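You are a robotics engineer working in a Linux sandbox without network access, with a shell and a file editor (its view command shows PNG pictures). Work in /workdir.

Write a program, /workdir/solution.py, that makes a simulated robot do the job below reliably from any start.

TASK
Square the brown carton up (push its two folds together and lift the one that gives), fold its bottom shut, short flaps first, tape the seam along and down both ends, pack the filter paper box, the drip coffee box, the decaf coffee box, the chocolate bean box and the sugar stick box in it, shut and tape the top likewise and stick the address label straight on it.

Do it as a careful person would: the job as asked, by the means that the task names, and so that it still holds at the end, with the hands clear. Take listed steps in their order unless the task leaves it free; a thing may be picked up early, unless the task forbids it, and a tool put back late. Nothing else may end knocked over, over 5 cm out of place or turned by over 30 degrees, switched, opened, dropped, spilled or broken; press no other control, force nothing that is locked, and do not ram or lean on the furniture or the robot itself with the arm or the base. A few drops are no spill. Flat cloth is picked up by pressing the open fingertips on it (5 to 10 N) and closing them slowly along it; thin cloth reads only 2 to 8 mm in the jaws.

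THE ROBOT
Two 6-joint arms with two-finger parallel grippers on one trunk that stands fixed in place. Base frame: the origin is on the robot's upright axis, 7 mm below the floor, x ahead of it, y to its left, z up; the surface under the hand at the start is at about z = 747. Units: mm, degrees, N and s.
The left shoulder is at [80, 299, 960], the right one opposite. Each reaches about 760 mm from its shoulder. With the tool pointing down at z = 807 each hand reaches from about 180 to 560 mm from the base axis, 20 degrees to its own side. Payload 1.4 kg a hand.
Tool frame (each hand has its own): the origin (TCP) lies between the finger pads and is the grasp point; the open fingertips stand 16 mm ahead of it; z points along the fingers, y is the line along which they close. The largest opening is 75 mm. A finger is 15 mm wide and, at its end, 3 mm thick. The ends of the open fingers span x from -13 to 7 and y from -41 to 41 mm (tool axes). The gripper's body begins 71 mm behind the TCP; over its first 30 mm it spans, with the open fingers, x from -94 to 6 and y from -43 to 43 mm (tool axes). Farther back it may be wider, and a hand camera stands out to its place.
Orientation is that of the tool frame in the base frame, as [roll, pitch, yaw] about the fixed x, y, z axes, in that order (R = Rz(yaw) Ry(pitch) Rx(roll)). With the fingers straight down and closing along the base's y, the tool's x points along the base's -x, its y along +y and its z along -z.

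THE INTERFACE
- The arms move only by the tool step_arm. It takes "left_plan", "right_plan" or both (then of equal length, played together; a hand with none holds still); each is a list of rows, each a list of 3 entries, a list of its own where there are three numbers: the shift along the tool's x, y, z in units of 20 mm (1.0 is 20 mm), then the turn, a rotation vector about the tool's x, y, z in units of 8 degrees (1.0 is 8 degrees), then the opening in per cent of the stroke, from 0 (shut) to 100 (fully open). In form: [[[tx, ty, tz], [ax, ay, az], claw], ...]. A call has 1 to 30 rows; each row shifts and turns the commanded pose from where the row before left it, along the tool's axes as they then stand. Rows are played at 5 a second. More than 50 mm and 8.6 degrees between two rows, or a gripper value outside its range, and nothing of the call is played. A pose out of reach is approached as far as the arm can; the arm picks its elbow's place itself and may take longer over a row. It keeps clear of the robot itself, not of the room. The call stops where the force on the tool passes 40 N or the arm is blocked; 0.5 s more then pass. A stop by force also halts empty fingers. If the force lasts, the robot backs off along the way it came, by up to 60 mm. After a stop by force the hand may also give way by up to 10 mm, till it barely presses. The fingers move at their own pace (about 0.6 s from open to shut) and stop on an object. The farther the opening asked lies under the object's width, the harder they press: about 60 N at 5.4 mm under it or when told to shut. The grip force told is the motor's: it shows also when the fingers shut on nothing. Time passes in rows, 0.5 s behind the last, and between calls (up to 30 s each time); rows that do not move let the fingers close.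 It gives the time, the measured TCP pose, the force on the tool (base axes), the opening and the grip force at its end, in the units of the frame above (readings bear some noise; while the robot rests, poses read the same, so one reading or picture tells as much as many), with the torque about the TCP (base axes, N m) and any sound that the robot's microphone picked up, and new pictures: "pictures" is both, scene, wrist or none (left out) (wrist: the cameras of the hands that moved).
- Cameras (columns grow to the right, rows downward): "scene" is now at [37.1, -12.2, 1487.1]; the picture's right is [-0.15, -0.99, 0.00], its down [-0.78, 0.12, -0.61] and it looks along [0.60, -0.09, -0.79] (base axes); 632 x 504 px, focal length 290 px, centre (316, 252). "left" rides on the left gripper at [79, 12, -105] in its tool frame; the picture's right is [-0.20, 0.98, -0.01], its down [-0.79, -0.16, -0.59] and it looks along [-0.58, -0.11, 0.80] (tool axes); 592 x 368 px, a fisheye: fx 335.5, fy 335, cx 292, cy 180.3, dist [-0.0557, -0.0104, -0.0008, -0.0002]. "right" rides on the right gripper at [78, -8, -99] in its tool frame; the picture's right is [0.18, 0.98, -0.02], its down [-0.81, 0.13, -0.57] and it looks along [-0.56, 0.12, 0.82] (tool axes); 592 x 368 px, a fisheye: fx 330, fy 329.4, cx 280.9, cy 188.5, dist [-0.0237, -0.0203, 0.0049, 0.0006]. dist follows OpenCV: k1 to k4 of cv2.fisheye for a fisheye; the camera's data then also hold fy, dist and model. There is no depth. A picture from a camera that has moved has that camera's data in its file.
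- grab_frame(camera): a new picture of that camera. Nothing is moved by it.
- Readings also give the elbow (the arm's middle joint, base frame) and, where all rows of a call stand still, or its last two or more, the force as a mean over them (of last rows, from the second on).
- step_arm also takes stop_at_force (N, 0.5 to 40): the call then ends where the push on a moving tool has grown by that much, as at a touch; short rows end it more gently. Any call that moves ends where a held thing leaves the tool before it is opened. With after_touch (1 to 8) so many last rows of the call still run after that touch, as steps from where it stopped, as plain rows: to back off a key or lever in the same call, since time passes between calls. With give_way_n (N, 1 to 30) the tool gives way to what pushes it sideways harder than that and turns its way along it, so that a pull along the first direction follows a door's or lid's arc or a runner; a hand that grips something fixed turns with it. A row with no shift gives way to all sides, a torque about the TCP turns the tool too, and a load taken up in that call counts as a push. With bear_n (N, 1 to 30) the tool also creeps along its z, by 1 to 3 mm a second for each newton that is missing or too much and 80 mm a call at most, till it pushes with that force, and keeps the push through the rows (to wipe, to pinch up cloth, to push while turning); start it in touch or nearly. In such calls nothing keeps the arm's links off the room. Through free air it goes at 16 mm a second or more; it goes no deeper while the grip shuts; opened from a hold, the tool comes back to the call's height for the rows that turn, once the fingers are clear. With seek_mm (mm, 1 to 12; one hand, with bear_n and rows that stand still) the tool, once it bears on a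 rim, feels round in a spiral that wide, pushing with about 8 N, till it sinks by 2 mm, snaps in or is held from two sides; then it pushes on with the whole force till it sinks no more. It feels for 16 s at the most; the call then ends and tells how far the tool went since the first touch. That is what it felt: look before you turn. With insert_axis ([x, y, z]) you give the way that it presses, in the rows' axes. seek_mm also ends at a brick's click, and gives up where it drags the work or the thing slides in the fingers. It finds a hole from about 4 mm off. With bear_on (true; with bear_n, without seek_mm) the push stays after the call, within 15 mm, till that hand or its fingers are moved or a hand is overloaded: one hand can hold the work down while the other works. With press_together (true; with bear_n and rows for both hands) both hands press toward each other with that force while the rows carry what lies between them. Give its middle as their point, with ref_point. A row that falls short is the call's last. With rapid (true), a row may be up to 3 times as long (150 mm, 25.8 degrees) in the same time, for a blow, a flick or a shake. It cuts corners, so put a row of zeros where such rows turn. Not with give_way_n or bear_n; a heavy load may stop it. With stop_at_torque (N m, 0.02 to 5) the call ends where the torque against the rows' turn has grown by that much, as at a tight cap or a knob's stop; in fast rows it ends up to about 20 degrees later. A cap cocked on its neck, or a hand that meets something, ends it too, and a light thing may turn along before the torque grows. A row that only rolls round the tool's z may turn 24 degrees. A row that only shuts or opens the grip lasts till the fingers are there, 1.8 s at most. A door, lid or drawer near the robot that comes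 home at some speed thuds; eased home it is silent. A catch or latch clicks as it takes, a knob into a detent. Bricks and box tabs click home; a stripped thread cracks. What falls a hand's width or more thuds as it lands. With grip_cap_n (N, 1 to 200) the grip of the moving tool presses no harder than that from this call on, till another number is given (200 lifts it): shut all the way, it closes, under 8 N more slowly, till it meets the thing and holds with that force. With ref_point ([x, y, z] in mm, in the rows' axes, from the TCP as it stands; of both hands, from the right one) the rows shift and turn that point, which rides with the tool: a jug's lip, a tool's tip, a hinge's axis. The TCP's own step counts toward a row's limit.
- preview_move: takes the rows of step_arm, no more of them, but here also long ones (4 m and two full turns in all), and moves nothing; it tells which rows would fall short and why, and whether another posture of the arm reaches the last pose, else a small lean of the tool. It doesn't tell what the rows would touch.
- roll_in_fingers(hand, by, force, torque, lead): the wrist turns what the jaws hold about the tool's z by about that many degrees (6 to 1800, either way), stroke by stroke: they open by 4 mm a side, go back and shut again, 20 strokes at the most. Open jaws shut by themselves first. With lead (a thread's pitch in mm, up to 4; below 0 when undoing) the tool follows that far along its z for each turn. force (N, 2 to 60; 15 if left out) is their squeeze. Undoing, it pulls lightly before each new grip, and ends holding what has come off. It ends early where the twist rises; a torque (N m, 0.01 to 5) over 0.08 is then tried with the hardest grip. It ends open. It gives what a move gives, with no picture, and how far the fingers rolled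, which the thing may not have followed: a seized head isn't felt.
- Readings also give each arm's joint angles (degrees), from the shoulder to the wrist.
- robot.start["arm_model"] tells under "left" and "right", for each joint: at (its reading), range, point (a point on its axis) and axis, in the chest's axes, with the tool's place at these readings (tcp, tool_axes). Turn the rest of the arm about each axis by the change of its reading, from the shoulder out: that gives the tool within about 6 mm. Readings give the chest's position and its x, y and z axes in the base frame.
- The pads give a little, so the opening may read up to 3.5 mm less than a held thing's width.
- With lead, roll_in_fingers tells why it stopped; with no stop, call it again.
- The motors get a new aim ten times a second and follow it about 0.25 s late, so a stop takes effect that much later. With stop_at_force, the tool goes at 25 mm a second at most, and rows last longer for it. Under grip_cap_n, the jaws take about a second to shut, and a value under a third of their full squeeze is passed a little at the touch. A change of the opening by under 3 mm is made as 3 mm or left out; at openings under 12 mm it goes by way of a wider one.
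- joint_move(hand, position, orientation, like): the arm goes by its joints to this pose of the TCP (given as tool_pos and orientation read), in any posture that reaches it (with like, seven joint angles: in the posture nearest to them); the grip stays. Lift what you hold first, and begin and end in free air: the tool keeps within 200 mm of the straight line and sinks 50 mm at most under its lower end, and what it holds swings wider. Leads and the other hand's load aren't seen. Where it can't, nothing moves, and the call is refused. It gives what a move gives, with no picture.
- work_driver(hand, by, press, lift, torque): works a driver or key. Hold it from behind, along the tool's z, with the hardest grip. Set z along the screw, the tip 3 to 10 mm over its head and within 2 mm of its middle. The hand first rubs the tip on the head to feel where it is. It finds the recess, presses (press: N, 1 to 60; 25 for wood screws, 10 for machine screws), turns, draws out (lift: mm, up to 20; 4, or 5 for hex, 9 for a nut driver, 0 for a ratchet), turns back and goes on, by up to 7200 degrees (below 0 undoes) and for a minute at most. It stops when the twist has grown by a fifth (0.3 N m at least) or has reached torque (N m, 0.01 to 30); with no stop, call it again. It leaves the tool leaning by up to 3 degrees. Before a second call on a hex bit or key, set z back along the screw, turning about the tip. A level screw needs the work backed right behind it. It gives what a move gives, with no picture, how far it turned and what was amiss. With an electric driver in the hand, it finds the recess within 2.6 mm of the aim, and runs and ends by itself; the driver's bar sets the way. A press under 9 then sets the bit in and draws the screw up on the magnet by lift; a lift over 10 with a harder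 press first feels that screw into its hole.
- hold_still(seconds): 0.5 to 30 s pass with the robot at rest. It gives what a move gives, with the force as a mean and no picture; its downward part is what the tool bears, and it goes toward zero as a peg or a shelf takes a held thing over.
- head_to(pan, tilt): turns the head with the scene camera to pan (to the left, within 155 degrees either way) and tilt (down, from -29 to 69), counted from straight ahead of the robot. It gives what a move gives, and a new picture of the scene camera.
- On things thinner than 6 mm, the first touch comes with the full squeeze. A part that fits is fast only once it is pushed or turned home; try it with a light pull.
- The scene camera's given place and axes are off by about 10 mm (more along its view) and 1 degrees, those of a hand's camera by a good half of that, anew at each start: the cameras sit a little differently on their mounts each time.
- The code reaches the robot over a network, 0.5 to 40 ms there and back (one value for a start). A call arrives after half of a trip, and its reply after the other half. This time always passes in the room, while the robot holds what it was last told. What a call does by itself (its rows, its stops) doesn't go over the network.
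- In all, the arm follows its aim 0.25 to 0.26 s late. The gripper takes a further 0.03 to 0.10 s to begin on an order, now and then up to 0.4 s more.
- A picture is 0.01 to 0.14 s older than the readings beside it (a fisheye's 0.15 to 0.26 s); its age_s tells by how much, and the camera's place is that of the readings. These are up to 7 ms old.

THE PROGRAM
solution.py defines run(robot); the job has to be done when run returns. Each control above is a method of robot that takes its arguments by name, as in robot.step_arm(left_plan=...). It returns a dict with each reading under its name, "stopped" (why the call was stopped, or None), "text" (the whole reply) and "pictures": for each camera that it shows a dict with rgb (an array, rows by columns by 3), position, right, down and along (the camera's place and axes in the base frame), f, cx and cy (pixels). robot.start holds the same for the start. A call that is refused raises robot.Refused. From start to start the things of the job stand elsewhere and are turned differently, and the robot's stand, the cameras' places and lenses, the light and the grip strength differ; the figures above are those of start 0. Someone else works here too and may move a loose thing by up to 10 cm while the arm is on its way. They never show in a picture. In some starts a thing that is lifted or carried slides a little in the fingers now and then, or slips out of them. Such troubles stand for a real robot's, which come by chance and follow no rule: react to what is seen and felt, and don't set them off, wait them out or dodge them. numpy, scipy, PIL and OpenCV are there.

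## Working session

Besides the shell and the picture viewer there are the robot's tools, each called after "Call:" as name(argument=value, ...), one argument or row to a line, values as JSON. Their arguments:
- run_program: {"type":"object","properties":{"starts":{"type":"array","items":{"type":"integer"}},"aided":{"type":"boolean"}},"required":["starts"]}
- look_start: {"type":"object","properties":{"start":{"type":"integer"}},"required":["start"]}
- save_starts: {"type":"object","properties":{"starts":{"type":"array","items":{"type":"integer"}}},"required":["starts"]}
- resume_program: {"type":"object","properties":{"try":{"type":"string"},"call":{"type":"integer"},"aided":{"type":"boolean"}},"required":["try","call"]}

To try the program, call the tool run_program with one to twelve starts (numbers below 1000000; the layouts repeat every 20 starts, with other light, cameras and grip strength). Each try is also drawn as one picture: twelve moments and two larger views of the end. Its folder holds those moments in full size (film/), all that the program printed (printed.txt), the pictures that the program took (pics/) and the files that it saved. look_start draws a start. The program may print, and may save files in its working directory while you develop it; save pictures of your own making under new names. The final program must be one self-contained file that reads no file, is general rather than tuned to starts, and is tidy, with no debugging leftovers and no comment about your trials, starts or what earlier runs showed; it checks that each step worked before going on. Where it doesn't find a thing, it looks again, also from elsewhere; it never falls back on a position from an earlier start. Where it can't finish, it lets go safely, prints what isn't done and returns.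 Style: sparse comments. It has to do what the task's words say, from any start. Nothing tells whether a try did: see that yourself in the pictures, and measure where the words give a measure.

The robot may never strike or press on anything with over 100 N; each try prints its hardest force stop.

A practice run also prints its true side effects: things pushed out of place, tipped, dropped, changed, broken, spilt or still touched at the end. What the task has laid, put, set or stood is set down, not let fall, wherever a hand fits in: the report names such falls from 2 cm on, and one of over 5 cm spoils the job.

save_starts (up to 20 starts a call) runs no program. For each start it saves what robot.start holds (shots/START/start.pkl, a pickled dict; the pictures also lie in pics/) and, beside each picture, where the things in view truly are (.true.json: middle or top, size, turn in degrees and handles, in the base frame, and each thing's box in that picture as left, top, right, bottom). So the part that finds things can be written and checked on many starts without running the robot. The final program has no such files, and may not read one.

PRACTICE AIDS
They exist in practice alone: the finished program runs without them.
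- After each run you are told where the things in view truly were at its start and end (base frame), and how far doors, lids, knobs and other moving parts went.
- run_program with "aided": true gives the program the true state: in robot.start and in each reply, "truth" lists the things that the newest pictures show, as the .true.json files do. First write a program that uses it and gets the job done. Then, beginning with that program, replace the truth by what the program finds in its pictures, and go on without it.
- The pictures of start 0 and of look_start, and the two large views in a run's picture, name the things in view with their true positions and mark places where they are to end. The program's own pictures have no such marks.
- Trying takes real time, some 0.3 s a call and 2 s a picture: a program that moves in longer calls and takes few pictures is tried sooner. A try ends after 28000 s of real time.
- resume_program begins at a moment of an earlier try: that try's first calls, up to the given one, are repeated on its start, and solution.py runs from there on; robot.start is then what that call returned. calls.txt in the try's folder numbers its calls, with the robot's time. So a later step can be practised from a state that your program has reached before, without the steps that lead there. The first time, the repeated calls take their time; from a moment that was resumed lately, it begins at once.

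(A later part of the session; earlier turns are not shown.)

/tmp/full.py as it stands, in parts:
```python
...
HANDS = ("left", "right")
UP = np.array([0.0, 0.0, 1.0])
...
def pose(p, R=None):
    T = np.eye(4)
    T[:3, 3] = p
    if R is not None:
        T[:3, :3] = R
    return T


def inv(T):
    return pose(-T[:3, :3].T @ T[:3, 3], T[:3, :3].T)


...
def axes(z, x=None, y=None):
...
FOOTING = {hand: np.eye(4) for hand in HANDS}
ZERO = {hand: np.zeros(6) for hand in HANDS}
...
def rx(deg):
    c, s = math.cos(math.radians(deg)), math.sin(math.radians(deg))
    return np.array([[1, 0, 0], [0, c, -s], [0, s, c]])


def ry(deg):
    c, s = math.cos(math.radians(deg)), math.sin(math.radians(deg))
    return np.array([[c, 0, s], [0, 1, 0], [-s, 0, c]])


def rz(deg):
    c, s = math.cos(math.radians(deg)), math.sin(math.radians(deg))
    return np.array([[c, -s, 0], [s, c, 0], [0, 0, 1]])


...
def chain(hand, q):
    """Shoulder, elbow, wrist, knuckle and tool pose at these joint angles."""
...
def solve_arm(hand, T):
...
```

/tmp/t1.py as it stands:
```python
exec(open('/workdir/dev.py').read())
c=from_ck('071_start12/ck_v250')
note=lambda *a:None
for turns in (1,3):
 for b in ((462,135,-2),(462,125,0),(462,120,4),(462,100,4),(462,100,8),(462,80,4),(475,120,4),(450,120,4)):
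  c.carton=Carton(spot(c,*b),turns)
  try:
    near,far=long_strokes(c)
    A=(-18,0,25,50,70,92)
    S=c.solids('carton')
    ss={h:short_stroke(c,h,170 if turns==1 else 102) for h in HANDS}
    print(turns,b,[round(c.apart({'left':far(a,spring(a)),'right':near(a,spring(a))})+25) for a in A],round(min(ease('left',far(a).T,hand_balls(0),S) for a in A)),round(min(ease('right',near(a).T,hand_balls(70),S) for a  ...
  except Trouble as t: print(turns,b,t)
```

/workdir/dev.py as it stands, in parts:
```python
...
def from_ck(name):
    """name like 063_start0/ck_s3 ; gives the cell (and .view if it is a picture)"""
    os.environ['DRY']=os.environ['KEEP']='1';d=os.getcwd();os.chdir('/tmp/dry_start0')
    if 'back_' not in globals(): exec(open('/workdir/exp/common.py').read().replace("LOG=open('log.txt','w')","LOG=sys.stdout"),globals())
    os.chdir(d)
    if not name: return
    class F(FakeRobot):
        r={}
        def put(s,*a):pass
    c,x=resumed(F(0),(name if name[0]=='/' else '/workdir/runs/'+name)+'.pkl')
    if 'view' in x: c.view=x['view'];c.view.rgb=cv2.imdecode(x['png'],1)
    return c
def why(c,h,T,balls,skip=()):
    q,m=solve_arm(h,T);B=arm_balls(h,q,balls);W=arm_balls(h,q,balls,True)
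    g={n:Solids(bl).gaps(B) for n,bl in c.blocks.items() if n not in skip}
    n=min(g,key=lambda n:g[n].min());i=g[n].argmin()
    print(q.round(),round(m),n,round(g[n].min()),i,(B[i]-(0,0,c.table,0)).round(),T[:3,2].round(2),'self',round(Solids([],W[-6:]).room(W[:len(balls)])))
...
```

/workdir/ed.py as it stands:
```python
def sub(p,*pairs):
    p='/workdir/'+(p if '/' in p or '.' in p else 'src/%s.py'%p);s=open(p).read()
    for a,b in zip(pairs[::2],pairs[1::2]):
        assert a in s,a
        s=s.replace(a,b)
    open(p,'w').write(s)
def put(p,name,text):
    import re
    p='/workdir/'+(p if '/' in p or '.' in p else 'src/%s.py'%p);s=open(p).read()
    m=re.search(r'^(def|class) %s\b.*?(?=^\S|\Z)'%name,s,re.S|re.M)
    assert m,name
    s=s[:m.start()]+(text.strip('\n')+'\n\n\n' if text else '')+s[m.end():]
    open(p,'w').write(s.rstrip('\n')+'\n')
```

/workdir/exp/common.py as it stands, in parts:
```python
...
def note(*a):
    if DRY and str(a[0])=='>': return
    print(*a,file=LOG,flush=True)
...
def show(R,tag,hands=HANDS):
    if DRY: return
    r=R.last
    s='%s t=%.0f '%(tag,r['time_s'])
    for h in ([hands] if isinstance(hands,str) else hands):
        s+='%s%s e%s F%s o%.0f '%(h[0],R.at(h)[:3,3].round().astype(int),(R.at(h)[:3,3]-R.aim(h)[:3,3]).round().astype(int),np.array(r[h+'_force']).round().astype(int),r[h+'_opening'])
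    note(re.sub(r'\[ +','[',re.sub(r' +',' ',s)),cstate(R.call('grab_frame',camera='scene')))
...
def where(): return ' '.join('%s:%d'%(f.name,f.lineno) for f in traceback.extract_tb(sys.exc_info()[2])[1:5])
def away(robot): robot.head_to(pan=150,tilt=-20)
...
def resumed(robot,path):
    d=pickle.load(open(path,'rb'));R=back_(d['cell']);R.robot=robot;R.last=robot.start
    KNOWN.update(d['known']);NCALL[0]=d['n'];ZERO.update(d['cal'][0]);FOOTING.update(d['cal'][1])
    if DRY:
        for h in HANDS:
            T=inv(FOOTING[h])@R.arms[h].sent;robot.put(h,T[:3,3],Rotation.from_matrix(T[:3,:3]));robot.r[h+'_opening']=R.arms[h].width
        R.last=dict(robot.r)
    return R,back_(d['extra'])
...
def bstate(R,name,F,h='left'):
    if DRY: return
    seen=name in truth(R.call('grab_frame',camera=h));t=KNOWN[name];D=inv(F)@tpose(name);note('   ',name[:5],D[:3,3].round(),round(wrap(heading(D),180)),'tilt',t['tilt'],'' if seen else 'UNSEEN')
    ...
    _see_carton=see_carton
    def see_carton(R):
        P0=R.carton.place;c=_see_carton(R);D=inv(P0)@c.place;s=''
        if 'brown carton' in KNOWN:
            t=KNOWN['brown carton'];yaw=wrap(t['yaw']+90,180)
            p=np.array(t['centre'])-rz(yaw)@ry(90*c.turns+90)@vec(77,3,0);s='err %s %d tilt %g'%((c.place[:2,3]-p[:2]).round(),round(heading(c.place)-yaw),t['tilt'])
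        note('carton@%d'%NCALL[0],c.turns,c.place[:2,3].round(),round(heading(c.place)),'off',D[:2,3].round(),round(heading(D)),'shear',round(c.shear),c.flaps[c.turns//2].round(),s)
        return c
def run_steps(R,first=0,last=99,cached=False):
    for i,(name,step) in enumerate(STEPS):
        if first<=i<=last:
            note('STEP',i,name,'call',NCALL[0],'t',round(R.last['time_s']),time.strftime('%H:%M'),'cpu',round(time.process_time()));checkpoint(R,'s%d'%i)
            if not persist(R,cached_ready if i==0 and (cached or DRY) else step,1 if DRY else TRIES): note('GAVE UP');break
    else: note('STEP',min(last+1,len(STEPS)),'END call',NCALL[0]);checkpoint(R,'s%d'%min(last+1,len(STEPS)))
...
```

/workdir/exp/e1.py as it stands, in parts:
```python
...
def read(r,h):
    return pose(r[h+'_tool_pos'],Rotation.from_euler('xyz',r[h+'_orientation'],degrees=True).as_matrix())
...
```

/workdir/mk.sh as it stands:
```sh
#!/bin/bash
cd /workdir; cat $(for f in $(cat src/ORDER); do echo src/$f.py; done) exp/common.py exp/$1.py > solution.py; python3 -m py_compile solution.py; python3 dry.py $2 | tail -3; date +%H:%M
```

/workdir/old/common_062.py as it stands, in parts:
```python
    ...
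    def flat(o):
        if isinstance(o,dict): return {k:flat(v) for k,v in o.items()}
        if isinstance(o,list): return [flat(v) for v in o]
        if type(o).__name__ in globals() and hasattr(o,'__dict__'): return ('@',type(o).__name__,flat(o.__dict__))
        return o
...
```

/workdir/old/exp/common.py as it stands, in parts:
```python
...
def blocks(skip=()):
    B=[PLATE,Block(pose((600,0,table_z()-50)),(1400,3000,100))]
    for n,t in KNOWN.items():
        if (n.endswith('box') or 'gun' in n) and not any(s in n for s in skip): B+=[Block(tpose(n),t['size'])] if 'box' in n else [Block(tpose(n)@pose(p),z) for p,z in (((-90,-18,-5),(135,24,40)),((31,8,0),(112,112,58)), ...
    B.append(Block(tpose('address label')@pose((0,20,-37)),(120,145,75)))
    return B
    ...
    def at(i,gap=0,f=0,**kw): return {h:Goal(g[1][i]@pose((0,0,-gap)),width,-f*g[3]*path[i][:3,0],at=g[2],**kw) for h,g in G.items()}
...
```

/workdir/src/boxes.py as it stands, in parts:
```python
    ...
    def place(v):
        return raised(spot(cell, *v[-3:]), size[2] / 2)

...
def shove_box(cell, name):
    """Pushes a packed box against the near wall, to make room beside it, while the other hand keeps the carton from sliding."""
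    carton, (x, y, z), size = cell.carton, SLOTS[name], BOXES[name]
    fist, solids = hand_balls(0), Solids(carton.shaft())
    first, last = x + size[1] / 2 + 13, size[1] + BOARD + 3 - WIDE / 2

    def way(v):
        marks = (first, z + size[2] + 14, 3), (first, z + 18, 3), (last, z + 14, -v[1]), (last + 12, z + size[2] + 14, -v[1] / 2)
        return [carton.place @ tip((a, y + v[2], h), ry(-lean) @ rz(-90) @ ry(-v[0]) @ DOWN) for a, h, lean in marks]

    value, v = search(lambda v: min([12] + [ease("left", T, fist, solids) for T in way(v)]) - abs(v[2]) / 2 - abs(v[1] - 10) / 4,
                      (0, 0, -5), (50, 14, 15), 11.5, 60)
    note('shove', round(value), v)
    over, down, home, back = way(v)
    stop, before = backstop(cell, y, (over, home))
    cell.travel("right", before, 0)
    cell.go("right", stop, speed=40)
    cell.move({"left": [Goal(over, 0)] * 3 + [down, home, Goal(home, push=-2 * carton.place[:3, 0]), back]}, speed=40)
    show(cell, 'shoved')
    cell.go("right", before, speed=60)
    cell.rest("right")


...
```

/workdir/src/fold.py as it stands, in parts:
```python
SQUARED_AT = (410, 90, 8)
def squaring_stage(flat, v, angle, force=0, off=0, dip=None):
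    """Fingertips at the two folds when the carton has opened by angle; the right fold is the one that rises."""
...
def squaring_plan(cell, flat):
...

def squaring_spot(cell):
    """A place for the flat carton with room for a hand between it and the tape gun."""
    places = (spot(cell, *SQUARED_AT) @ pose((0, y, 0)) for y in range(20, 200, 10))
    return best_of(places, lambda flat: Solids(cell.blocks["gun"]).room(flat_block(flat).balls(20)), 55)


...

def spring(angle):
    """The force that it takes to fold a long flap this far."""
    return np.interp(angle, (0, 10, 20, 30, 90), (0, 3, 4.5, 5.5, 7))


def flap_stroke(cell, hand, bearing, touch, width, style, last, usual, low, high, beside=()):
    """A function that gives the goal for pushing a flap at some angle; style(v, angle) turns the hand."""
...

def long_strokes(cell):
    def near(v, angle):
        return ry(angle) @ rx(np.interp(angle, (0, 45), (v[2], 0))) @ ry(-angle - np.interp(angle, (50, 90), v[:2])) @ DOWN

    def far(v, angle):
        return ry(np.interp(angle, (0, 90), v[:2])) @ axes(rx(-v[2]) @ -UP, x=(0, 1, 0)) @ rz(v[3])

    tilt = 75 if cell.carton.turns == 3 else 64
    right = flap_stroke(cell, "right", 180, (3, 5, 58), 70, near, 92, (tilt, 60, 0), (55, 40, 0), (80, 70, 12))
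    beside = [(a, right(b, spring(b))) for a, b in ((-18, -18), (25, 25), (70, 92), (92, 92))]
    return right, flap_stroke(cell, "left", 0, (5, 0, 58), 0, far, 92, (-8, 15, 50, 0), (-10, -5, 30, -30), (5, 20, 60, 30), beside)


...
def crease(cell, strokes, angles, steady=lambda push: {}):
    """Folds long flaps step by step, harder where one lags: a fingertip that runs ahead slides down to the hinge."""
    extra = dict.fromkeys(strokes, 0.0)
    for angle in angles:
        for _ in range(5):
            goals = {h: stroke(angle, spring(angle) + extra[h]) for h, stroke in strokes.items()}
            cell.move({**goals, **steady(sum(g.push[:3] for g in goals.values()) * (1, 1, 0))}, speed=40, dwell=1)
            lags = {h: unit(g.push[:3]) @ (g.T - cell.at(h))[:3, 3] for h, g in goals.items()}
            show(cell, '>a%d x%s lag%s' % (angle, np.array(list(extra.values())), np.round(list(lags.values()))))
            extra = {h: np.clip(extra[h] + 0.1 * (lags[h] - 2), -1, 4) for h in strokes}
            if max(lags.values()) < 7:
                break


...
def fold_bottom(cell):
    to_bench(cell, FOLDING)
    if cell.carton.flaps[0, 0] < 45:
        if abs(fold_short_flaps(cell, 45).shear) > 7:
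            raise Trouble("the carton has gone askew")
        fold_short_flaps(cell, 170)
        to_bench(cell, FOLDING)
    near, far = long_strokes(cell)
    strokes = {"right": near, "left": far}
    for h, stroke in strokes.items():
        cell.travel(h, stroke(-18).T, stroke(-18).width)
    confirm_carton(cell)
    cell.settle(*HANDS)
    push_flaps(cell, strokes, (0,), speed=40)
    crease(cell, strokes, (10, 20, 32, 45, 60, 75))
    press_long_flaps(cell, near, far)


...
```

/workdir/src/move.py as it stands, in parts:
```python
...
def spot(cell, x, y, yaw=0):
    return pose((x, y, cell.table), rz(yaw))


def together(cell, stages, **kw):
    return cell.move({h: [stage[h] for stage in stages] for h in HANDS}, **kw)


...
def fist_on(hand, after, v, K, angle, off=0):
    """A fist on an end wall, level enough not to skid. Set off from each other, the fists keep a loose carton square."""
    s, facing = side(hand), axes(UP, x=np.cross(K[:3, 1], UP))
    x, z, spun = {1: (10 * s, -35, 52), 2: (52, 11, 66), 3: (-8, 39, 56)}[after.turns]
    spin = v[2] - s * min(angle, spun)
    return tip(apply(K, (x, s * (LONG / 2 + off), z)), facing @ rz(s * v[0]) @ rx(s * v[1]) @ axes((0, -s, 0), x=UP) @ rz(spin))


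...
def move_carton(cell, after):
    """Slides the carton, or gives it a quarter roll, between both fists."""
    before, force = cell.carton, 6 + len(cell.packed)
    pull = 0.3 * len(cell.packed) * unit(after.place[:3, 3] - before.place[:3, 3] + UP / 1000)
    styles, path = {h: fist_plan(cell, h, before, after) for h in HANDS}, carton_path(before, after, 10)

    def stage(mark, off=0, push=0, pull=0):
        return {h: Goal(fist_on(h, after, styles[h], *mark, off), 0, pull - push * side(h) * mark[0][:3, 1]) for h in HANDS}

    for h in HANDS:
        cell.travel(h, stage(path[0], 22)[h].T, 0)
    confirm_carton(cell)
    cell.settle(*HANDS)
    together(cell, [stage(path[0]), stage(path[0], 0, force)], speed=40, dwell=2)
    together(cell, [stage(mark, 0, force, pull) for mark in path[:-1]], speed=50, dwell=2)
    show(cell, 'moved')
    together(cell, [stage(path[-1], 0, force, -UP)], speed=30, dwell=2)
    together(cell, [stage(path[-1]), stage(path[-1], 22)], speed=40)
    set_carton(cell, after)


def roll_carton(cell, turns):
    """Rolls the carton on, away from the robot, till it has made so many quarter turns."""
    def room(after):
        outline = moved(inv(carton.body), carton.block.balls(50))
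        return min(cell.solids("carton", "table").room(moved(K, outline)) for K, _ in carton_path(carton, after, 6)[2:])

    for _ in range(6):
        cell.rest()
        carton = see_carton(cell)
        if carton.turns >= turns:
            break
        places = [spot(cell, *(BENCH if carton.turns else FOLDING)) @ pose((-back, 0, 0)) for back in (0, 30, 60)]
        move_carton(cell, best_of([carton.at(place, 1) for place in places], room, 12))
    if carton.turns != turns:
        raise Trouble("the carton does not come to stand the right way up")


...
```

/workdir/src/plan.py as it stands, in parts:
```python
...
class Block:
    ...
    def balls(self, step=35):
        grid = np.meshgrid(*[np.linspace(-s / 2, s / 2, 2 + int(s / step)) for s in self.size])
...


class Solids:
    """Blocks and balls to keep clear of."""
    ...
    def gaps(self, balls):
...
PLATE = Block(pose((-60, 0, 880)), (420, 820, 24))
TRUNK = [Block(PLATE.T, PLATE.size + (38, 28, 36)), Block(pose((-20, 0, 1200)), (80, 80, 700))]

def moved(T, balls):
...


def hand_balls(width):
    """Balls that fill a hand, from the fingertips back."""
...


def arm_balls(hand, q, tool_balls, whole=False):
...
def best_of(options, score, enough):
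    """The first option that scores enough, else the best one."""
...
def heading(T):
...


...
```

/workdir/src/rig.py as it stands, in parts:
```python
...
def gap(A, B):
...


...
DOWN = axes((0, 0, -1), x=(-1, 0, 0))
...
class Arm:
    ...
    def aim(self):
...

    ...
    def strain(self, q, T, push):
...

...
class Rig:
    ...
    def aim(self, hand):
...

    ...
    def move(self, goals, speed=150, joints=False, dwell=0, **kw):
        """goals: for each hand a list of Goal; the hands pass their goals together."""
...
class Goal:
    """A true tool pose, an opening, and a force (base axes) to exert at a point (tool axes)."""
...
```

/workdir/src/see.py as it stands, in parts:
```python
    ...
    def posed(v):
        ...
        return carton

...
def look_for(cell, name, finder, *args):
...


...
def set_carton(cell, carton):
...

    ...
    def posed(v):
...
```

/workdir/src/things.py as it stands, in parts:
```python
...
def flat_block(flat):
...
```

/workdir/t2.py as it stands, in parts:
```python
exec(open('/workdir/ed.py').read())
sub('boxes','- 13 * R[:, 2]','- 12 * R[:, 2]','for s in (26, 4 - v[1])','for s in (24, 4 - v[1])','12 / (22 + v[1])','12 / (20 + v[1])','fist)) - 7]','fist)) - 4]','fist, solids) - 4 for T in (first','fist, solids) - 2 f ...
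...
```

```bash
cd /workdir && ./lf 074 4 7 | sed -n '21,44p' | sed -E 's/ bbf.*//' | grep -v hover; ./lf 074 12 7 7 | grep -E "^(in|shoved| [a-z]+ \[-?[0-9]+ -?[0-9][0-9]+ )" | sed -E 's/ bbf.*//'; python3 - <<'E'
from PIL import Image
import glob
a=Image.open('/workdir/runs/074_start12/film.png');print(a.size)
w,h=a.size
a.crop((0,int(h*0.6),w,h)).resize((int(w*.7),int(h*.4*.7))).save('/workdir/v/a.png')
E
```

```text
shoved l[457 82 807] e[0 -1 2] r[367 71 795] e[-2 -4 -4] C[541 127 783] y-91
 drip [-27 -61 28] -88
carton@556 3 [466 130] -1 off [1 -1] 0 shear 0 [7 5] err [2 4] 0
pack decaf 8 [13.2 39.9] 8
 decaf [-1 -1 1] -2 tilt 1 
in l[489 54 801] e[7 -7 36] C[541 126 783] y-91
TROUBLE the decaf does not go down into its place pack_boxes:2328 pack_box:2159
carton@583 3 [467 130] -1 off [2 0] 0 shear 0 [7 5] err [3 5] 0
pack decaf 8 [12.4 39.4] 8
TROUBLE the decaf is not where it was pack_boxes:2328 pack_box:2150 take_box:1967 confirm_box:1273
carton@590 3 [467 129] -1 off [-1 -1] 0 shear 0 [7 4] err [3 5] 0
pack decaf 8 [12.4 39.4] 8
 decaf [2 -1 1] -3 tilt 1 
in l[486 55 799] e[3 -7 35] C[542 123 783] y-90
TROUBLE the decaf does not go down into its place pack_boxes:2328 pack_box:2159
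carton@616 3 [468 126] -1 off [1 -3] 0 shear 0 [7 5] err [3 6] -1
pack decaf 8 [13.2 40.1] 8
 decaf [5 -1 0] -2 tilt 1 
in l[492 51 800] e[8 -6 36] C[544 121 783] y-90
TROUBLE the decaf does not go down into its place pack_boxes:2328 pack_box:2159
in l[466 145 776] e[0 -2 3] C[540 127 794] y-92
 filte [0 50 23] 89 tilt 2 
in l[450 61 781] e[2 -4 5] C[540 127 794] y-92
 drip [-16 -59 28] 88 tilt 2 
shoved l[455 82 815] e[-2 -3 -2] r[371 70 809] e[-4 0 -1] C[540 128 794] y-91
 drip [-51 -60 27] -90
in l[485 63 781] e[3 -1 5] C[540 128 794] y-91
 decaf [19 -55 27] 89
in l[469 174 805] e[-1 -1 4] C[543 128 794] y-91
 choco [0 47 52] -89
in l[480 70 813] e[-1 -1 3] C[543 128 794] y-91
 sugar [14 -57 62] -90
(1280, 1000)
```

View /workdir/v/a.png

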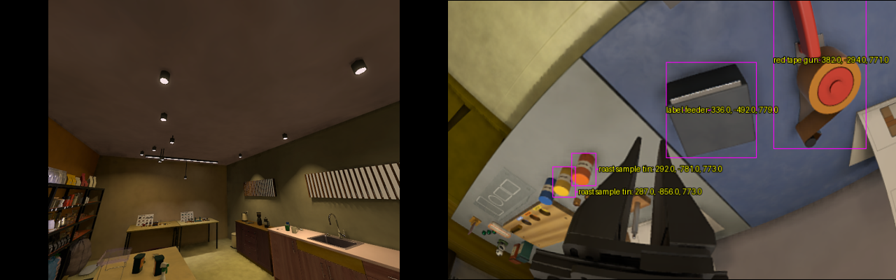

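```bash
cd /workdir && cat vw.py | head -40; python3 vw.py 074_start12 909 c=465,130,830 z=5 s=130,100 draw=0 && cp v/a.png v/b.png && python3 vw.py 074_start4 556 c=465,130,830 z=5 s=130,100 draw=0 && python3 -c "
from PIL import Image
a=[Image.open(f) for f in ('v/b.png','v/a.png')]
W=Image.new('RGB',(a[0].width*2,a[0].height))
for i,x in enumerate(a): W.paste(x,(i*x.width,0))
W.save('v/a.png')"
```

```text
# vw.py run_startS n1 n2 ... [z=zoom] [c=x,y,z] [s=w,h] [cols=] : checkpoint views with known blocks drawn
exec(open('/workdir/dev.py').read())
run=sys.argv[1];kw=dict(a.split('=') for a in sys.argv[2:] if '=' in a);ns=[int(a) for a in sys.argv[2:] if '=' not in a]
L=sorted(int(f.split('_v')[1][:-4]) for f in glob.glob(f'/workdir/runs/{run}/ck_v*.pkl'))
if not ns: print(*['%d%s'%(n,{'scene':''}.get(k:=from_ck(f'{run}/ck_v{n}').view.camera,k[0])) for n in L if n>=int(kw.get('from',0))])
ims=[]
for n in ns:
    n=min(L,key=lambda m:abs(m-n));c=from_ck(f'{run}/ck_v{n}');v=c.view;W=np.array(eval(kw.get('s','400,300')))
    z=float(kw.get('z',1.6)) if v.camera=='scene' else W[0]/592
    P=v.project(vec(*eval(kw.get('c','470,150,800')))) if v.camera=='scene' else vec(296,184)
    if v.camera!='scene': z=-z
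    A=np.array([[z,0,W[0]/2-z*P[0]],[0,z,W[1]/2-z*P[1]]])
    im=cv2.warpAffine((255*(v.rgb/255.)**0.75).astype(np.uint8),A,tuple(W),flags=cv2.INTER_CUBIC)
    if kw.get('draw','1')=='1':
        parts=[b.corners() for k,g in c.blocks.items() if k not in('trunk','table','carton') for b in g]+(c.carton.parts()[:1] if c.carton else [b.corners() for b in c.blocks.get('carton',[])])
        for p in parts:
            if apply(inv(v.T),p)[:,2].min()>20: cv2.polylines(im,[cv2.convexHull((v.project(p)*z+A[:,2]).round().astype(np.int32))],True,(0,255,0))
    cv2.putText(im,str(n),(3,12),0,.4,(255,255,0));ims.append(im)
if ims: tile(ims,int(kw.get('cols',3)))
```

View /workdir/v/a.png

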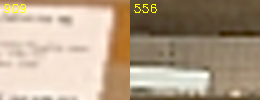

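```bash
cd /workdir && cat > mv.py <<'E'
# mv.py "run n opts" "run n opts" ... : several vw.py views side by side
import sys,os
from PIL import Image
a=[]
for s in sys.argv[1:]:
    os.system('python3 /workdir/vw.py '+s);a.append(Image.open('/workdir/v/a.png').copy())
W=Image.new('RGB',(sum(x.width for x in a),max(x.height for x in a)));o=0
for x in a: W.paste(x,(o,0));o+=x.width
W.save('/workdir/v/a.png')
E
O="c=465,130,830 z=3 s=380,300 draw=0"; python3 mv.py "074_start12 909 $O" "074_start12 490 c=465,130,880 z=2.6 s=380,300 draw=0" "074_start4 556 $O"
```

```text
(no output)
```

View /workdir/v/a.png

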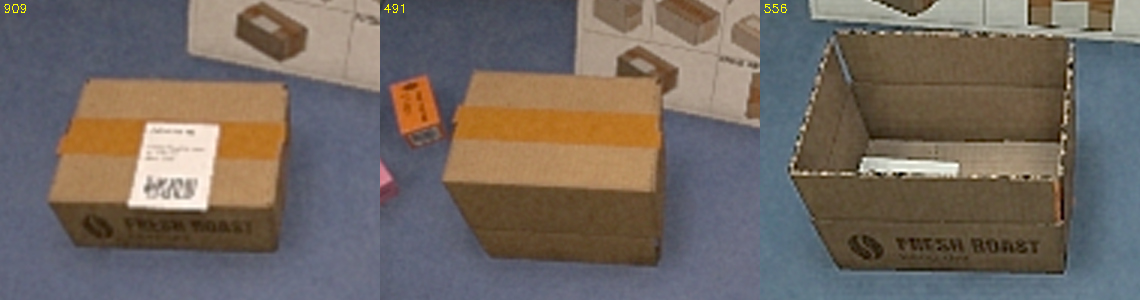

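```bash
cd /workdir
cat > /tmp/e.py <<'E'
exec(open('/workdir/ed.py').read())
put('fold','long_strokes','''def long_strokes(cell):
    """The right hand's two fingertips keep the carton from turning; they are level enough not to skid."""
    def near(v, angle):
        return ry(-np.interp(angle, (60, 90), v)) @ DOWN

    def far(v, angle):
        return ry(np.interp(angle, (0, 90), v[:2])) @ axes(rx(-v[2]) @ -UP, x=(0, 1, 0)) @ rz(v[3])

    right = flap_stroke(cell, "right", 180, (3, 5, 58), 70, near, 92, (80, 60), (77, 40), (82, 70))
    beside = [(a, right(b, spring(b))) for a, b in ((-18, -18), (25, 25), (70, 92), (92, 92))]
    return right, flap_stroke(cell, "left", 0, (5, 0, 58), 0, far, 92, (-8, 15, 50, 0), (-10, -5, 30, -30), (5, 20, 60, 30), beside)
''')
put('fold','spring','''def spring(angle):
    """The force that it takes to fold a long flap this far; it eases once the crease has broken."""
    return np.interp(angle, (0, 10, 20, 30, 45, 75, 90), (0, 3, 4.5, 6, 6, 5, 6))
''')
sub('fold','''    extra = dict.fromkeys(strokes, 0.0)
    for angle in angles:
        for _ in range(5):''','''    extra = dict.fromkeys(strokes, 0.0)
    for angle in angles:
        extra = {h: force / 2 for h, force in extra.items()}
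        for _ in range(5):''','crease(cell, strokes, (10, 20, 32, 45, 60, 75))','crease(cell, strokes, (10, 20, 30, 40, 50, 62, 75))')
E
python3 /tmp/e.py; sed -i 's/for b in (.*/for b in ((460,115,5),(460,115,1),(448,125,2),(472,105,9)):/; s/for turns in (1,3)/for turns in (1,)/' /tmp/t1.py; python3 /tmp/t1.py
```

```text
1 (460, 115, 5) [100, 99, 103, 81, 69, 56] 42 30 [22, 32]
1 (460, 115, 1) [74, 74, 80, 79, 68, 55] 25 29 [18, 37]
1 (448, 125, 2) [72, 76, 82, 80, 68, 55] 34 17 [18, 40]
1 (472, 105, 9) [122, 122, 101, 80, 68, 58] 45 42 [26, 25]
```

```bash
cd /workdir && ./lg 074 4 2 2 | grep -vE "TROU|call|left \[" | tail -7 | cut -c1-150; cat src/see.py | sed -n '/^def find_carton_in/,/^def find_box_in/p;/^def confirm(/,$p'
```

```text
dragged t=273 l[380 263 756] e[-10 0 -2] F[2 -2 8] o40 r[419 51 758] e[-1 4 0] F[1 -2 8] o40 C[386 232 732] y-79 t0 bw=178 
square 14 [-131 0 9 4 -35 15 43 0]
open t=302 l[357 345 746] e[-3 -1 2] F[-3 15 1] o0 r[426 -22 767] e[-3 3 -6] F[3 -14 0] o0 C[386 230 738] y-80 t3 bw=178 
open t=304 l[358 342 747] e[-2 -4 3] F[-5 24 -1] o0 r[425 -15 769] e[-4 10 -4] F[4 -24 2] o0 C[387 231 733] y-80 t0 bw=170 
open t=306 l[357 345 746] e[-3 -1 1] F[-2 14 -2] o0 r[428 9 831] e[2 15 10] F[0 -15 6] o0 C[389 231 733] y-78 t0 bw=143 
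 span -19.706493595848087
over t=331 r[396 101 841] e[-3 4 -5] F[-1 -1 3] o0 C[406 117 732] y-80 t0 bw=45 
def find_carton_in(cell, view, rolls=(0,)):
    """Its outline is much the same however it is rolled; the lit top tells these apart."""
    known, fits = cell.carton, []
    for n in rolls:
        for reach in (25, 130) * (0 <= known.turns + n <= 3):
            quality, shading, carton = fit_carton(cell, view, known.at(known.place, n), reach)
            if quality > 0.6:
                fits.append((quality + shading - 0.15 * abs(n), carton))
            if quality > 0.82:
                break
    return max(fits, key=lambda fit: fit[0], default=(0, None))[1]


def glances(cell):
    """Pictures to search in: as things stand, with the hands out of the way, then from elsewhere."""
    yield cell.look()
    cell.rest()
    for gaze in ((0, 56), (25, 48), (-25, 48)):
        yield cell.look(gaze=gaze)
    for hand in HANDS:
        if not cell.holding[hand]:
            for q in SURVEY[4], SURVEY[-1]:
                cell.travel(hand, chain(hand, vec(*q))[-1], STROKE, dwell=2)
                yield cell.look(hand)
            cell.rest(hand)


def look_for(cell, name, finder, *args):
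    for view in glances(cell):
        found = finder(cell, view, *args)
        if found is not None:
            return found
    raise Trouble("the %s is nowhere to be seen" % name)


def alike(expected, found, within=12):
    return found is not None and gap(expected, found)[0] < within and abs(wrap(heading(found) - heading(expected), 180)) < within


def confirm(cell, name, place, seen_there):
def confirm(cell, name, place, seen_there):
    """The arms may hinder a last look, so a place that a clear look has since borne out is not doubted again."""
    """The arms may hinder a last look, so a place that a clear look has since borne out is not doubted again."""
    if not seen_there and not alike(place, cell.doubted, 4):
    if not seen_there and not alike(place, cell.doubted, 4):
        cell.doubted = place
        cell.doubted = place
        raise Trouble("the %s is not where it was" % name)
        raise Trouble("the %s is not where it was" % name)




def set_carton(cell, carton):
def set_carton(cell, carton):
    cell.carton, cell.blocks["carton"] = carton, [carton.block]
    cell.carton, cell.blocks["carton"] = carton, [carton.block]




def see_carton(cell):
def see_carton(cell):
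    set_carton(cell, look_for(cell, "carton", find_carton_in, (0,) if cell.packed else (0, -1, 1)))
    set_carton(cell, look_for(cell, "carton", find_carton_in, (0,) if cell.packed else (0, -1, 1)))
    return cell.carton
    return cell.carton




def confirm_carton(cell):
def confirm_carton(cell):
    if cell.carton is None:
    if cell.carton is None:
        return confirm(cell, "carton", cell.flat, alike(cell.flat, find_flat_in(cell, cell.look())))
        return confirm(cell, "carton", cell.flat, alike(cell.flat, find_flat_in(cell, cell.look())))
    found = find_carton_in(cell, cell.look())
    found = find_carton_in(cell, cell.look())
    confirm(cell, "carton", cell.carton.place, alike(cell.carton.place, found and found.place))
    confirm(cell, "carton", cell.carton.place, alike(cell.carton.place, found and found.place))




def confirm_box(cell, hand, name):
def confirm_box(cell, hand, name):
    view, box = cell.look(hand), cell.blocks[name][0]
    view, box = cell.look(hand), cell.blocks[name][0]
    inside, edge, around = (view.cover([Block(box.T, box.size + (m, m, 0)).corners()]) & ~hidden(cell, view) for m in (-5, 5, 25))
    inside, edge, around = (view.cover([Block(box.T, box.size + (m, m, 0)).corners()]) & ~hidden(cell, view) for m in (-5, 5, 25))
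    own = coloured(view, name)
    own = coloured(view, name)
    amiss = np.sum(bare(view) & inside) + np.sum(own & around & ~edge)
    amiss = np.sum(bare(view) & inside) + np.sum(own & around & ~edge)
    note('  hover', round(amiss / max(inside.sum(), 1), 2), round(np.sum(own & inside) / max(inside.sum(), 1), 2))
    note('  hover', round(amiss / max(inside.sum(), 1), 2), round(np.sum(own & inside) / max(inside.sum(), 1), 2))
    confirm(cell, name, box.T, amiss <= 0.08 * inside.sum() <= 0.32 * np.sum(own & inside))
    confirm(cell, name, box.T, amiss <= 0.08 * inside.sum() <= 0.32 * np.sum(own & inside))




def see_flat(cell):
def see_flat(cell):
    cell.flat = look_for(cell, "flat carton", find_flat_in)
    cell.flat = look_for(cell, "flat carton", find_flat_in)
    cell.blocks["carton"] = [flat_block(cell.flat)]
    cell.blocks["carton"] = [flat_block(cell.flat)]
    return cell.flat
    return cell.flat




def see_gun(cell):
def see_gun(cell):
    G = look_for(cell, "tape gun", find_gun_in)
    G = look_for(cell, "tape gun", find_gun_in)
    cell.blocks["gun"] = gun_blocks(G)
    cell.blocks["gun"] = gun_blocks(G)
    return G
    return G




def see_held_gun(cell, hand):
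def see_held_gun(cell, hand):
    """The gun's pose in this hand, seen edge on by the head and face on by the other hand."""
    """The gun's pose in this hand, seen edge on by the head and face on by the other hand."""
    expected, pivot = cell.at(hand) @ inv(cell.gun_grip), pose(cell.gun_grip[:3, 3])
    expected, pivot = cell.at(hand) @ inv(cell.gun_grip), pose(cell.gun_grip[:3, 3])


    def posed(v):
    def posed(v):
        return expected @ pivot @ nudge(v) @ inv(pivot)
        return expected @ pivot @ nudge(v) @ inv(pivot)


    def layers(view):
    def layers(view):
        red, covered = coloured(view, "red"), hidden(cell, view) & (np.abs(view.tint) < 0.2)
        red, covered = coloured(view, "red"), hidden(cell, view) & (np.abs(view.tint) < 0.2)
        return [(view, weighed(red, covered), lambda v: gun_parts(posed(v), view)[:2]),
        return [(view, weighed(red, covered), lambda v: gun_parts(posed(v), view)[:2]),
                (view, weighed(red | coloured(view, "roll"), covered), lambda v: gun_parts(posed(v), view))]
                (view, weighed(red | coloured(view, "roll"), covered), lambda v: gun_parts(posed(v), view))]


    v, quality, _ = match(layers(cell.look(other(hand))) + layers(cell.look()), np.zeros(6), (20, 8, 5, 2, 2, 15))
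    v, quality, _ = match(layers(cell.look(other(hand))) + layers(cell.look()), np.zeros(6), (20, 8, 5, 2, 2, 15))
    note('  held', v.round(1), round(quality, 2))
    note('  held', v.round(1), round(quality, 2))
    if quality < 0.5:
    if quality < 0.5:
        raise Trouble("the tape gun is not seen in the %s hand" % hand)
        raise Trouble("the tape gun is not seen in the %s hand" % hand)
    return posed(v)
    return posed(v)




def see_label(cell):
def see_label(cell):
    cell.label = look_for(cell, "address label", find_label_in)
    cell.label = look_for(cell, "address label", find_label_in)
    cell.blocks["feeder"] = feeder_blocks(cell.label)
    cell.blocks["feeder"] = feeder_blocks(cell.label)
    return cell.label
    return cell.label




def see_boxes(cell):
def see_boxes(cell):
    missing = [n for n in BOXES if n not in cell.packed][::-1]
    missing = [n for n in BOXES if n not in cell.packed][::-1]
    cell.rest()
    cell.rest()
    for view in glances(cell):
    for view in glances(cell):
        for name in missing[:]:
        for name in missing[:]:
            block = find_box_in(cell, view, name)
            block = find_box_in(cell, view, name)
            if block:
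            if block:
                cell.blocks[name] = [block]
                cell.blocks[name] = [block]
                missing.remove(name)
                missing.remove(name)
        if not missing:
        if not missing:
            return
            return
    raise Trouble("the %s is nowhere to be seen" % missing[0])
    raise Trouble("the %s is nowhere to be seen" % missing[0])




def get_ready(cell):
def get_ready(cell):
    views = survey(cell)
    views = survey(cell)
    points = fit_calibration(cell, views)
    points = fit_calibration(cell, views)
    cell.white = {c: white_balance([v for v in views if v.camera == c]) for c in HANDS + ("scene",)}
    cell.white = {c: white_balance([v for v in views if v.camera == c]) for c in HANDS + ("scene",)}
    view = cell.look()
    view = cell.look()
    find_table(cell, view, points)
    find_table(cell, view, points)
    find_sheet(cell, view)
    find_sheet(cell, view)




def find_things(cell):
def find_things(cell):
    cell.gun_home = see_gun(cell)
    cell.gun_home = see_gun(cell)
    see_label(cell)
    see_label(cell)
    see_flat(cell)
    see_flat(cell)
    see_boxes(cell)
    see_boxes(cell)
```

```bash
cd /workdir && cat > /tmp/t2.py <<'E'
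exec(open('/workdir/dev.py').read())
for run,n in (('074_start4',112),('074_start4',143),('074_start4',185),('074_start12',170),('074_start2',145)):
    L=sorted(int(f.split('_v')[1][:-4]) for f in glob.glob(f'/workdir/runs/{run}/ck_v*.pkl'));m=max(k for k in L if k<=n)
    c=from_ck(f'{run}/ck_v{m}');note=lambda *a:None
    val,v=squaring_plan(c,c.flat)
    for f in (27,):
        s=squaring_stage(c.flat,v,10,f)
        o=[]
        for h in HANDS:
            q=solve_arm(h,s[h].T)[0];d=c.arms[h].strain(q,s[h].T,s[h].push);o+=[d.round(),np.round(gap(s[h].T,chain(h,q+d)[-1]))]
        print(run[-3:],c.flat[:2,3].round(),round(heading(c.flat)),*o)
E
python3 /tmp/t2.py; sed -n '/^def fit_carton/,/^def find_carton_in/p' src/see.py
```

```text
rt4 [392. 222.] 7 [  6.   1.   2.  10. -22.   6.] [109.  28.] [  7.  -2.  -4. -23. -23.   7.] [187.  38.]
rt4 [397. 232.] 6 [  6.   1.   3.  11. -22.   6.] [113.  29.] [  7.  -2.  -4. -24. -22.   7.] [190.  39.]
rt4 [385. 228.] 11 [  5.   1.   2.   9. -22.   6.] [104.  27.] [  8.  -1.  -3. -21. -24.   7.] [183.  37.]
t12 [407. 105.] 8 [  6.  -0.  -0.  -2. -22.   6.] [94. 24.] [  7.  -1.  -2. -14. -26.   7.] [159.  33.]
rt2 [408. 108.] 8 [  6.  -0.  -0.  -2. -22.   6.] [93. 24.] [  7.  -1.  -3. -15. -26.   7.] [159.  33.]
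def fit_carton(cell, view, guess, reach):
    """The carton near its guessed place, with the lean of its walls and of its open flaps."""
    end = int(guess.turns > 1)
    loose = 0.01 + 25 * (guess.turns % 2) * (guess.flaps[end] < 45)

    def posed(v):
        carton = Carton(spot(cell, *v[:3]), guess.turns, guess.flaps, v[3])
        carton.flaps[end] = v[4:]
        return carton

    start = (*guess.place[:2, 3], heading(guess.place), 0, *guess.flaps[end])
    span = (reach, reach, 8 + reach / 4, 0.01 + 25 * (guess.flaps[0, 0] < 45), *loose)
    weights = carton_weights(cell, view, guess.body[:3, 3] - 40 * UP)
    v, quality, weight = match([(view, weights, lambda v: posed(v).parts())], start, span, 2 * reach)
    outline = view.cover(posed(v).parts(), 2)
    spill = np.sum((weights == 1) & grown(outline, 12) & ~outline) / max(np.sum((weights != 0) & outline), 1)
    shading = np.mean((view.cover(posed(v).lid()) == (view.light > 0.75 * cell.card_light))[outline & (weights > 0)])
    vnote('  fit', guess.turns, v.round(), round(quality, 2), round(spill, 2), round(shading, 2))
    return quality - 2 * spill, shading, posed(v)


def find_carton_in(cell, view, rolls=(0,)):
```

```bash
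cd /workdir && awk '/^STEP/{s=$2} s==6' runs/074_start12/log.txt | grep -vE "TROUB|call" | sed -E 's/ +/ /g; s/ F\[[^]]*\]//g; s/ o0//g; s/ b[bw].*//' | cut -c1-120| head -20;  awk '/^STEP/{s=$2} s==6' runs/074_start4/log.txt | grep -vE "TROUB|call" | sed -E 's/ +/ /g; s/ F\[[^]]*\]//g; s/ o0//g; s/ b[bw].*//' | cut -c1-120| head -9
cat > /tmp/t2.py <<'E'
exec(open('/workdir/dev.py').read())
run='074_start12'
L=sorted(int(f.split('_v')[1][:-4]) for f in glob.glob(f'/workdir/runs/{run}/ck_v*.pkl'));m=max(k for k in L if k<=511)
c=from_ck(f'{run}/ck_v{m}');print(m,c.table,FOOTING['left'][:3,3],ZERO['left'])
T=c.aim('left');why(c,'left',T,hand_balls(0),('carton',))
q=solve_arm('left',c.arms['left'].sent)[0]
B=moved(inv(FOOTING['left']),arm_balls('left',q,hand_balls(0)));g=Solids([PLATE]).gaps(B);o=np.argsort(g)[:4];print(o,g[o],B[o])
B=arm_balls('left',solve_arm('left',T)[0],hand_balls(0));g=Solids([PLATE]).gaps(B);o=np.argsort(g)[:4];print(o,g[o])
E
python3 /tmp/t2.py
```

```text
carton@491 1 [470. 135.] -1 off [4. 8.] 0 shear 0 [90. 90.] err [1. 1.] 3 tilt 90
 fist left 18 [20. 9. 88.]
 fist right 18 [ 18. 6. 165.]
moved t=958 l[456 264 888] e[6 0 12] r[442 9 882] e[0 2 7] C[476 135 902] y-91 t151
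carton@506 2 [370. 132.] 2 off [-92. -6.] 4 shear 0 [-0. -0.] err [-5. -1.] 2 tilt 180
 fist left 12 [ 35. 13. 119.]
 fist right 17 [ 20. 12. -120.]
carton@519 2 [374. 132.] 1 off [ 4. -0.] -1 shear 0 [-0. -0.] err [-1. -1.] 1 tilt 180
 fist left 12 [ 35. 12. 119.]
 fist right 17 [ 20. 13. -116.]
carton@534 2 [378. 130.] -2 off [ 4. -2.] -3 shear 0 [-0. -0.] err [-1. -1.] 1 tilt 180
 fist left 13 [ 34. 11. 106.]
 fist right 16 [ 18. 13. -130.]
moved t=1056 l[451 263 843] e[2 1 6] r[444 6 841] e[0 -1 4] C[540 127 794] y-92 t90
carton@548 3 [466. 132.] -2 off [ 4. -3.] 0 shear 0 [6. 7.] err [3. 5.] 0 tilt 90
left []
carton@456 1 [467. 135.] -1 off [3. 6.] -2 shear 0 [90. 90.] err [0. 3.] 2 tilt 90
 fist left 18 [ 20. 8. 156.]
 fist right 17 [ 21. 11. -135.]
moved t=891 l[453 263 882] e[3 -1 18] r[443 5 878] e[2 -2 13] C[475 131 888] y-91 t146
carton@471 2 [353. 132.] 2 off [-109. -7.] 4 shear 0 [ 0. -0.] err [-4. 1.] 3 tilt 180
 fist left 17 [ 20. 12. 130.]
 fist right 3 [ 15. 13. -143.]
moved t=927 l[453 262 838] e[0 -1 12] r[444 5 831] e[-2 -2 5] C[538 127 783] y-91 t90
carton@485 3 [464. 131.] -1 off [ 3. -4.] 1 shear 0 [7. 6.] err [2. 6.] 0 tilt 90
509 741.685474308122 [17.1 -2.3 -1.9] [ 0.2  0.6 -0.2  0.6  1.2 -1.4]
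[-35.  30. 148.  -6.  14. -20.] 10 trunk 29 47 [184. 331.  58.  24.] [ 0.6 -0.8 -0.2] self 109
[47 46 50 43] [50.4 63.5 66.8 70.3] [[178.8 329.4 799.4  24. ]
 [202.6 352.1 818.1   9. ]
 [240.4 422.8 943.4  38. ]
 [249.5 428.7 870.1  31. ]]
[47 46 50 43] [52.6 66.8 71.8 74.7]
```

```bash
cd /workdir && cat > /tmp/e.py <<'E'
exec(open('/workdir/ed.py').read())
sub('move','2: (52, 11, 66), 3: (-8, 39, 56)','2: (52, 11, 32), 3: (-8, 39, 40)','        carton = see_carton(cell)\n        if carton.turns >= turns:','        carton = see_carton(cell, (0, -1, 1))\n        if carton.turns >= turns:',
'''    together(cell, [stage(path[-1]), stage(path[-1], 22)], speed=40)
''','''    together(cell, [stage(path[-1]), stage(path[-1], 22)], speed=40)
    show(cell, '>let go')
''')
sub('see','''def see_carton(cell):
    set_carton(cell, look_for(cell, "carton", find_carton_in, (0,) if cell.packed else (0, -1, 1)))''','''def see_carton(cell, rolls=(0,)):
    set_carton(cell, look_for(cell, "carton", find_carton_in, rolls))''',
'''    return quality - 2 * spill, shading, posed(v)''','''    return quality - 2 * spill, shading, posed(np.r_[v[:4], np.where(guess.flaps[end] < 45, np.minimum(v[4:], 30), guess.flaps[end])])''')
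sub('plan','Block(pose((-20, 0, 1200)), (80, 80, 700))]','Block(pose((-20, 0, 1200)), (80, 80, 700)), Block(pose((-60, 0, 700)), (446, 820, 360))]')
put('fold','squaring_spot','''def squaring_spot(cell):
    """A place for the flat carton with room for a hand between it and the tape gun, turned to suit the right arm."""
    places = (spot(cell, *SQUARED_AT) @ pose((0, y, 0), rz((y - 20) / 12)) for y in range(20, 200, 10))
    return best_of(places, lambda flat: Solids(cell.blocks["gun"]).room(flat_block(flat).balls(20)), 55)
''')
sub('boxes','''    cell.move({"left": [Goal(over, 0)] * 3 + [down, home, Goal(home, push=-2 * carton.place[:3, 0]), back]}, speed=40)
    show(cell, 'shoved')
''','''    cell.move({"left": [Goal(over, 0)] * 3 + [down]}, speed=40)
    show(cell, 'down'); bstate(cell, name, carton.place)
    across = carton.place[:3, 0]
    for force in (2.5, 4, 5.5):
        cell.move({"left": Goal(home, push=-force * across), "right": Goal(stop, push=(force - 1) * across)}, speed=40, dwell=2)
        show(cell, 'shoved'); bstate(cell, name, carton.place)
        if across @ (cell.at("left") - home - cell.at("right") + stop)[:3, 3] < 4:
            break
    cell.move({"left": [home, back], "right": stop}, speed=40)
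''')
s=open('/workdir/exp/common.py').read().replace('def see_carton(R):','def see_carton(R,*a):').replace('c=_see_carton(R)','c=_see_carton(R,*a)');open('/workdir/exp/common.py','w').write(s)
E
python3 /tmp/e.py; grep STEP runs/074_start4/log.txt | cut -c1-60; cat > exp/x1.py <<'E'
def run(robot):
    cell,_=resumed(robot,'/workdir/runs/074_start4/ck_s6.pkl');cell.blocks['trunk']=TRUNK
    try: run_steps(cell,6,7)
    except Exception: note('CRASH',traceback.format_exc()[-900:])
    away(robot)
TRIES=2
E
./mk.sh x1 4; grep -E "fist|shove|tight|CRASH|TROU" /tmp/dry_start4/log.txt
```

```text
STEP 0 look the table over call 0 t 0 07:06 cpu 0
STEP 1 make room call 55 t 72 07:08 cpu 9
STEP 2 square the carton call 100 t 157 07:09 cpu 25
STEP 3 turn its bottom up call 192 t 343 07:13 cpu 59
STEP 4 fold the bottom call 209 t 381 07:13 cpu 63
STEP 5 tape the bottom call 324 t 620 07:17 cpu 82
STEP 6 turn it top up call 455 t 867 07:22 cpu 95
STEP 7 pack the boxes call 488 t 944 07:23 cpu 107
STEP 8 END call 539
STEP 8 END call 539
dry ok
07:48
  fist left 18 [20.  8. 68.]
  fist right 18 [  19.    7. -122.]
  fist left 18 [ 20.   9. 119.]
  fist right 11 [  26.   13. -133.]
shove 3 [27.7  7.3 -0. ]
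```

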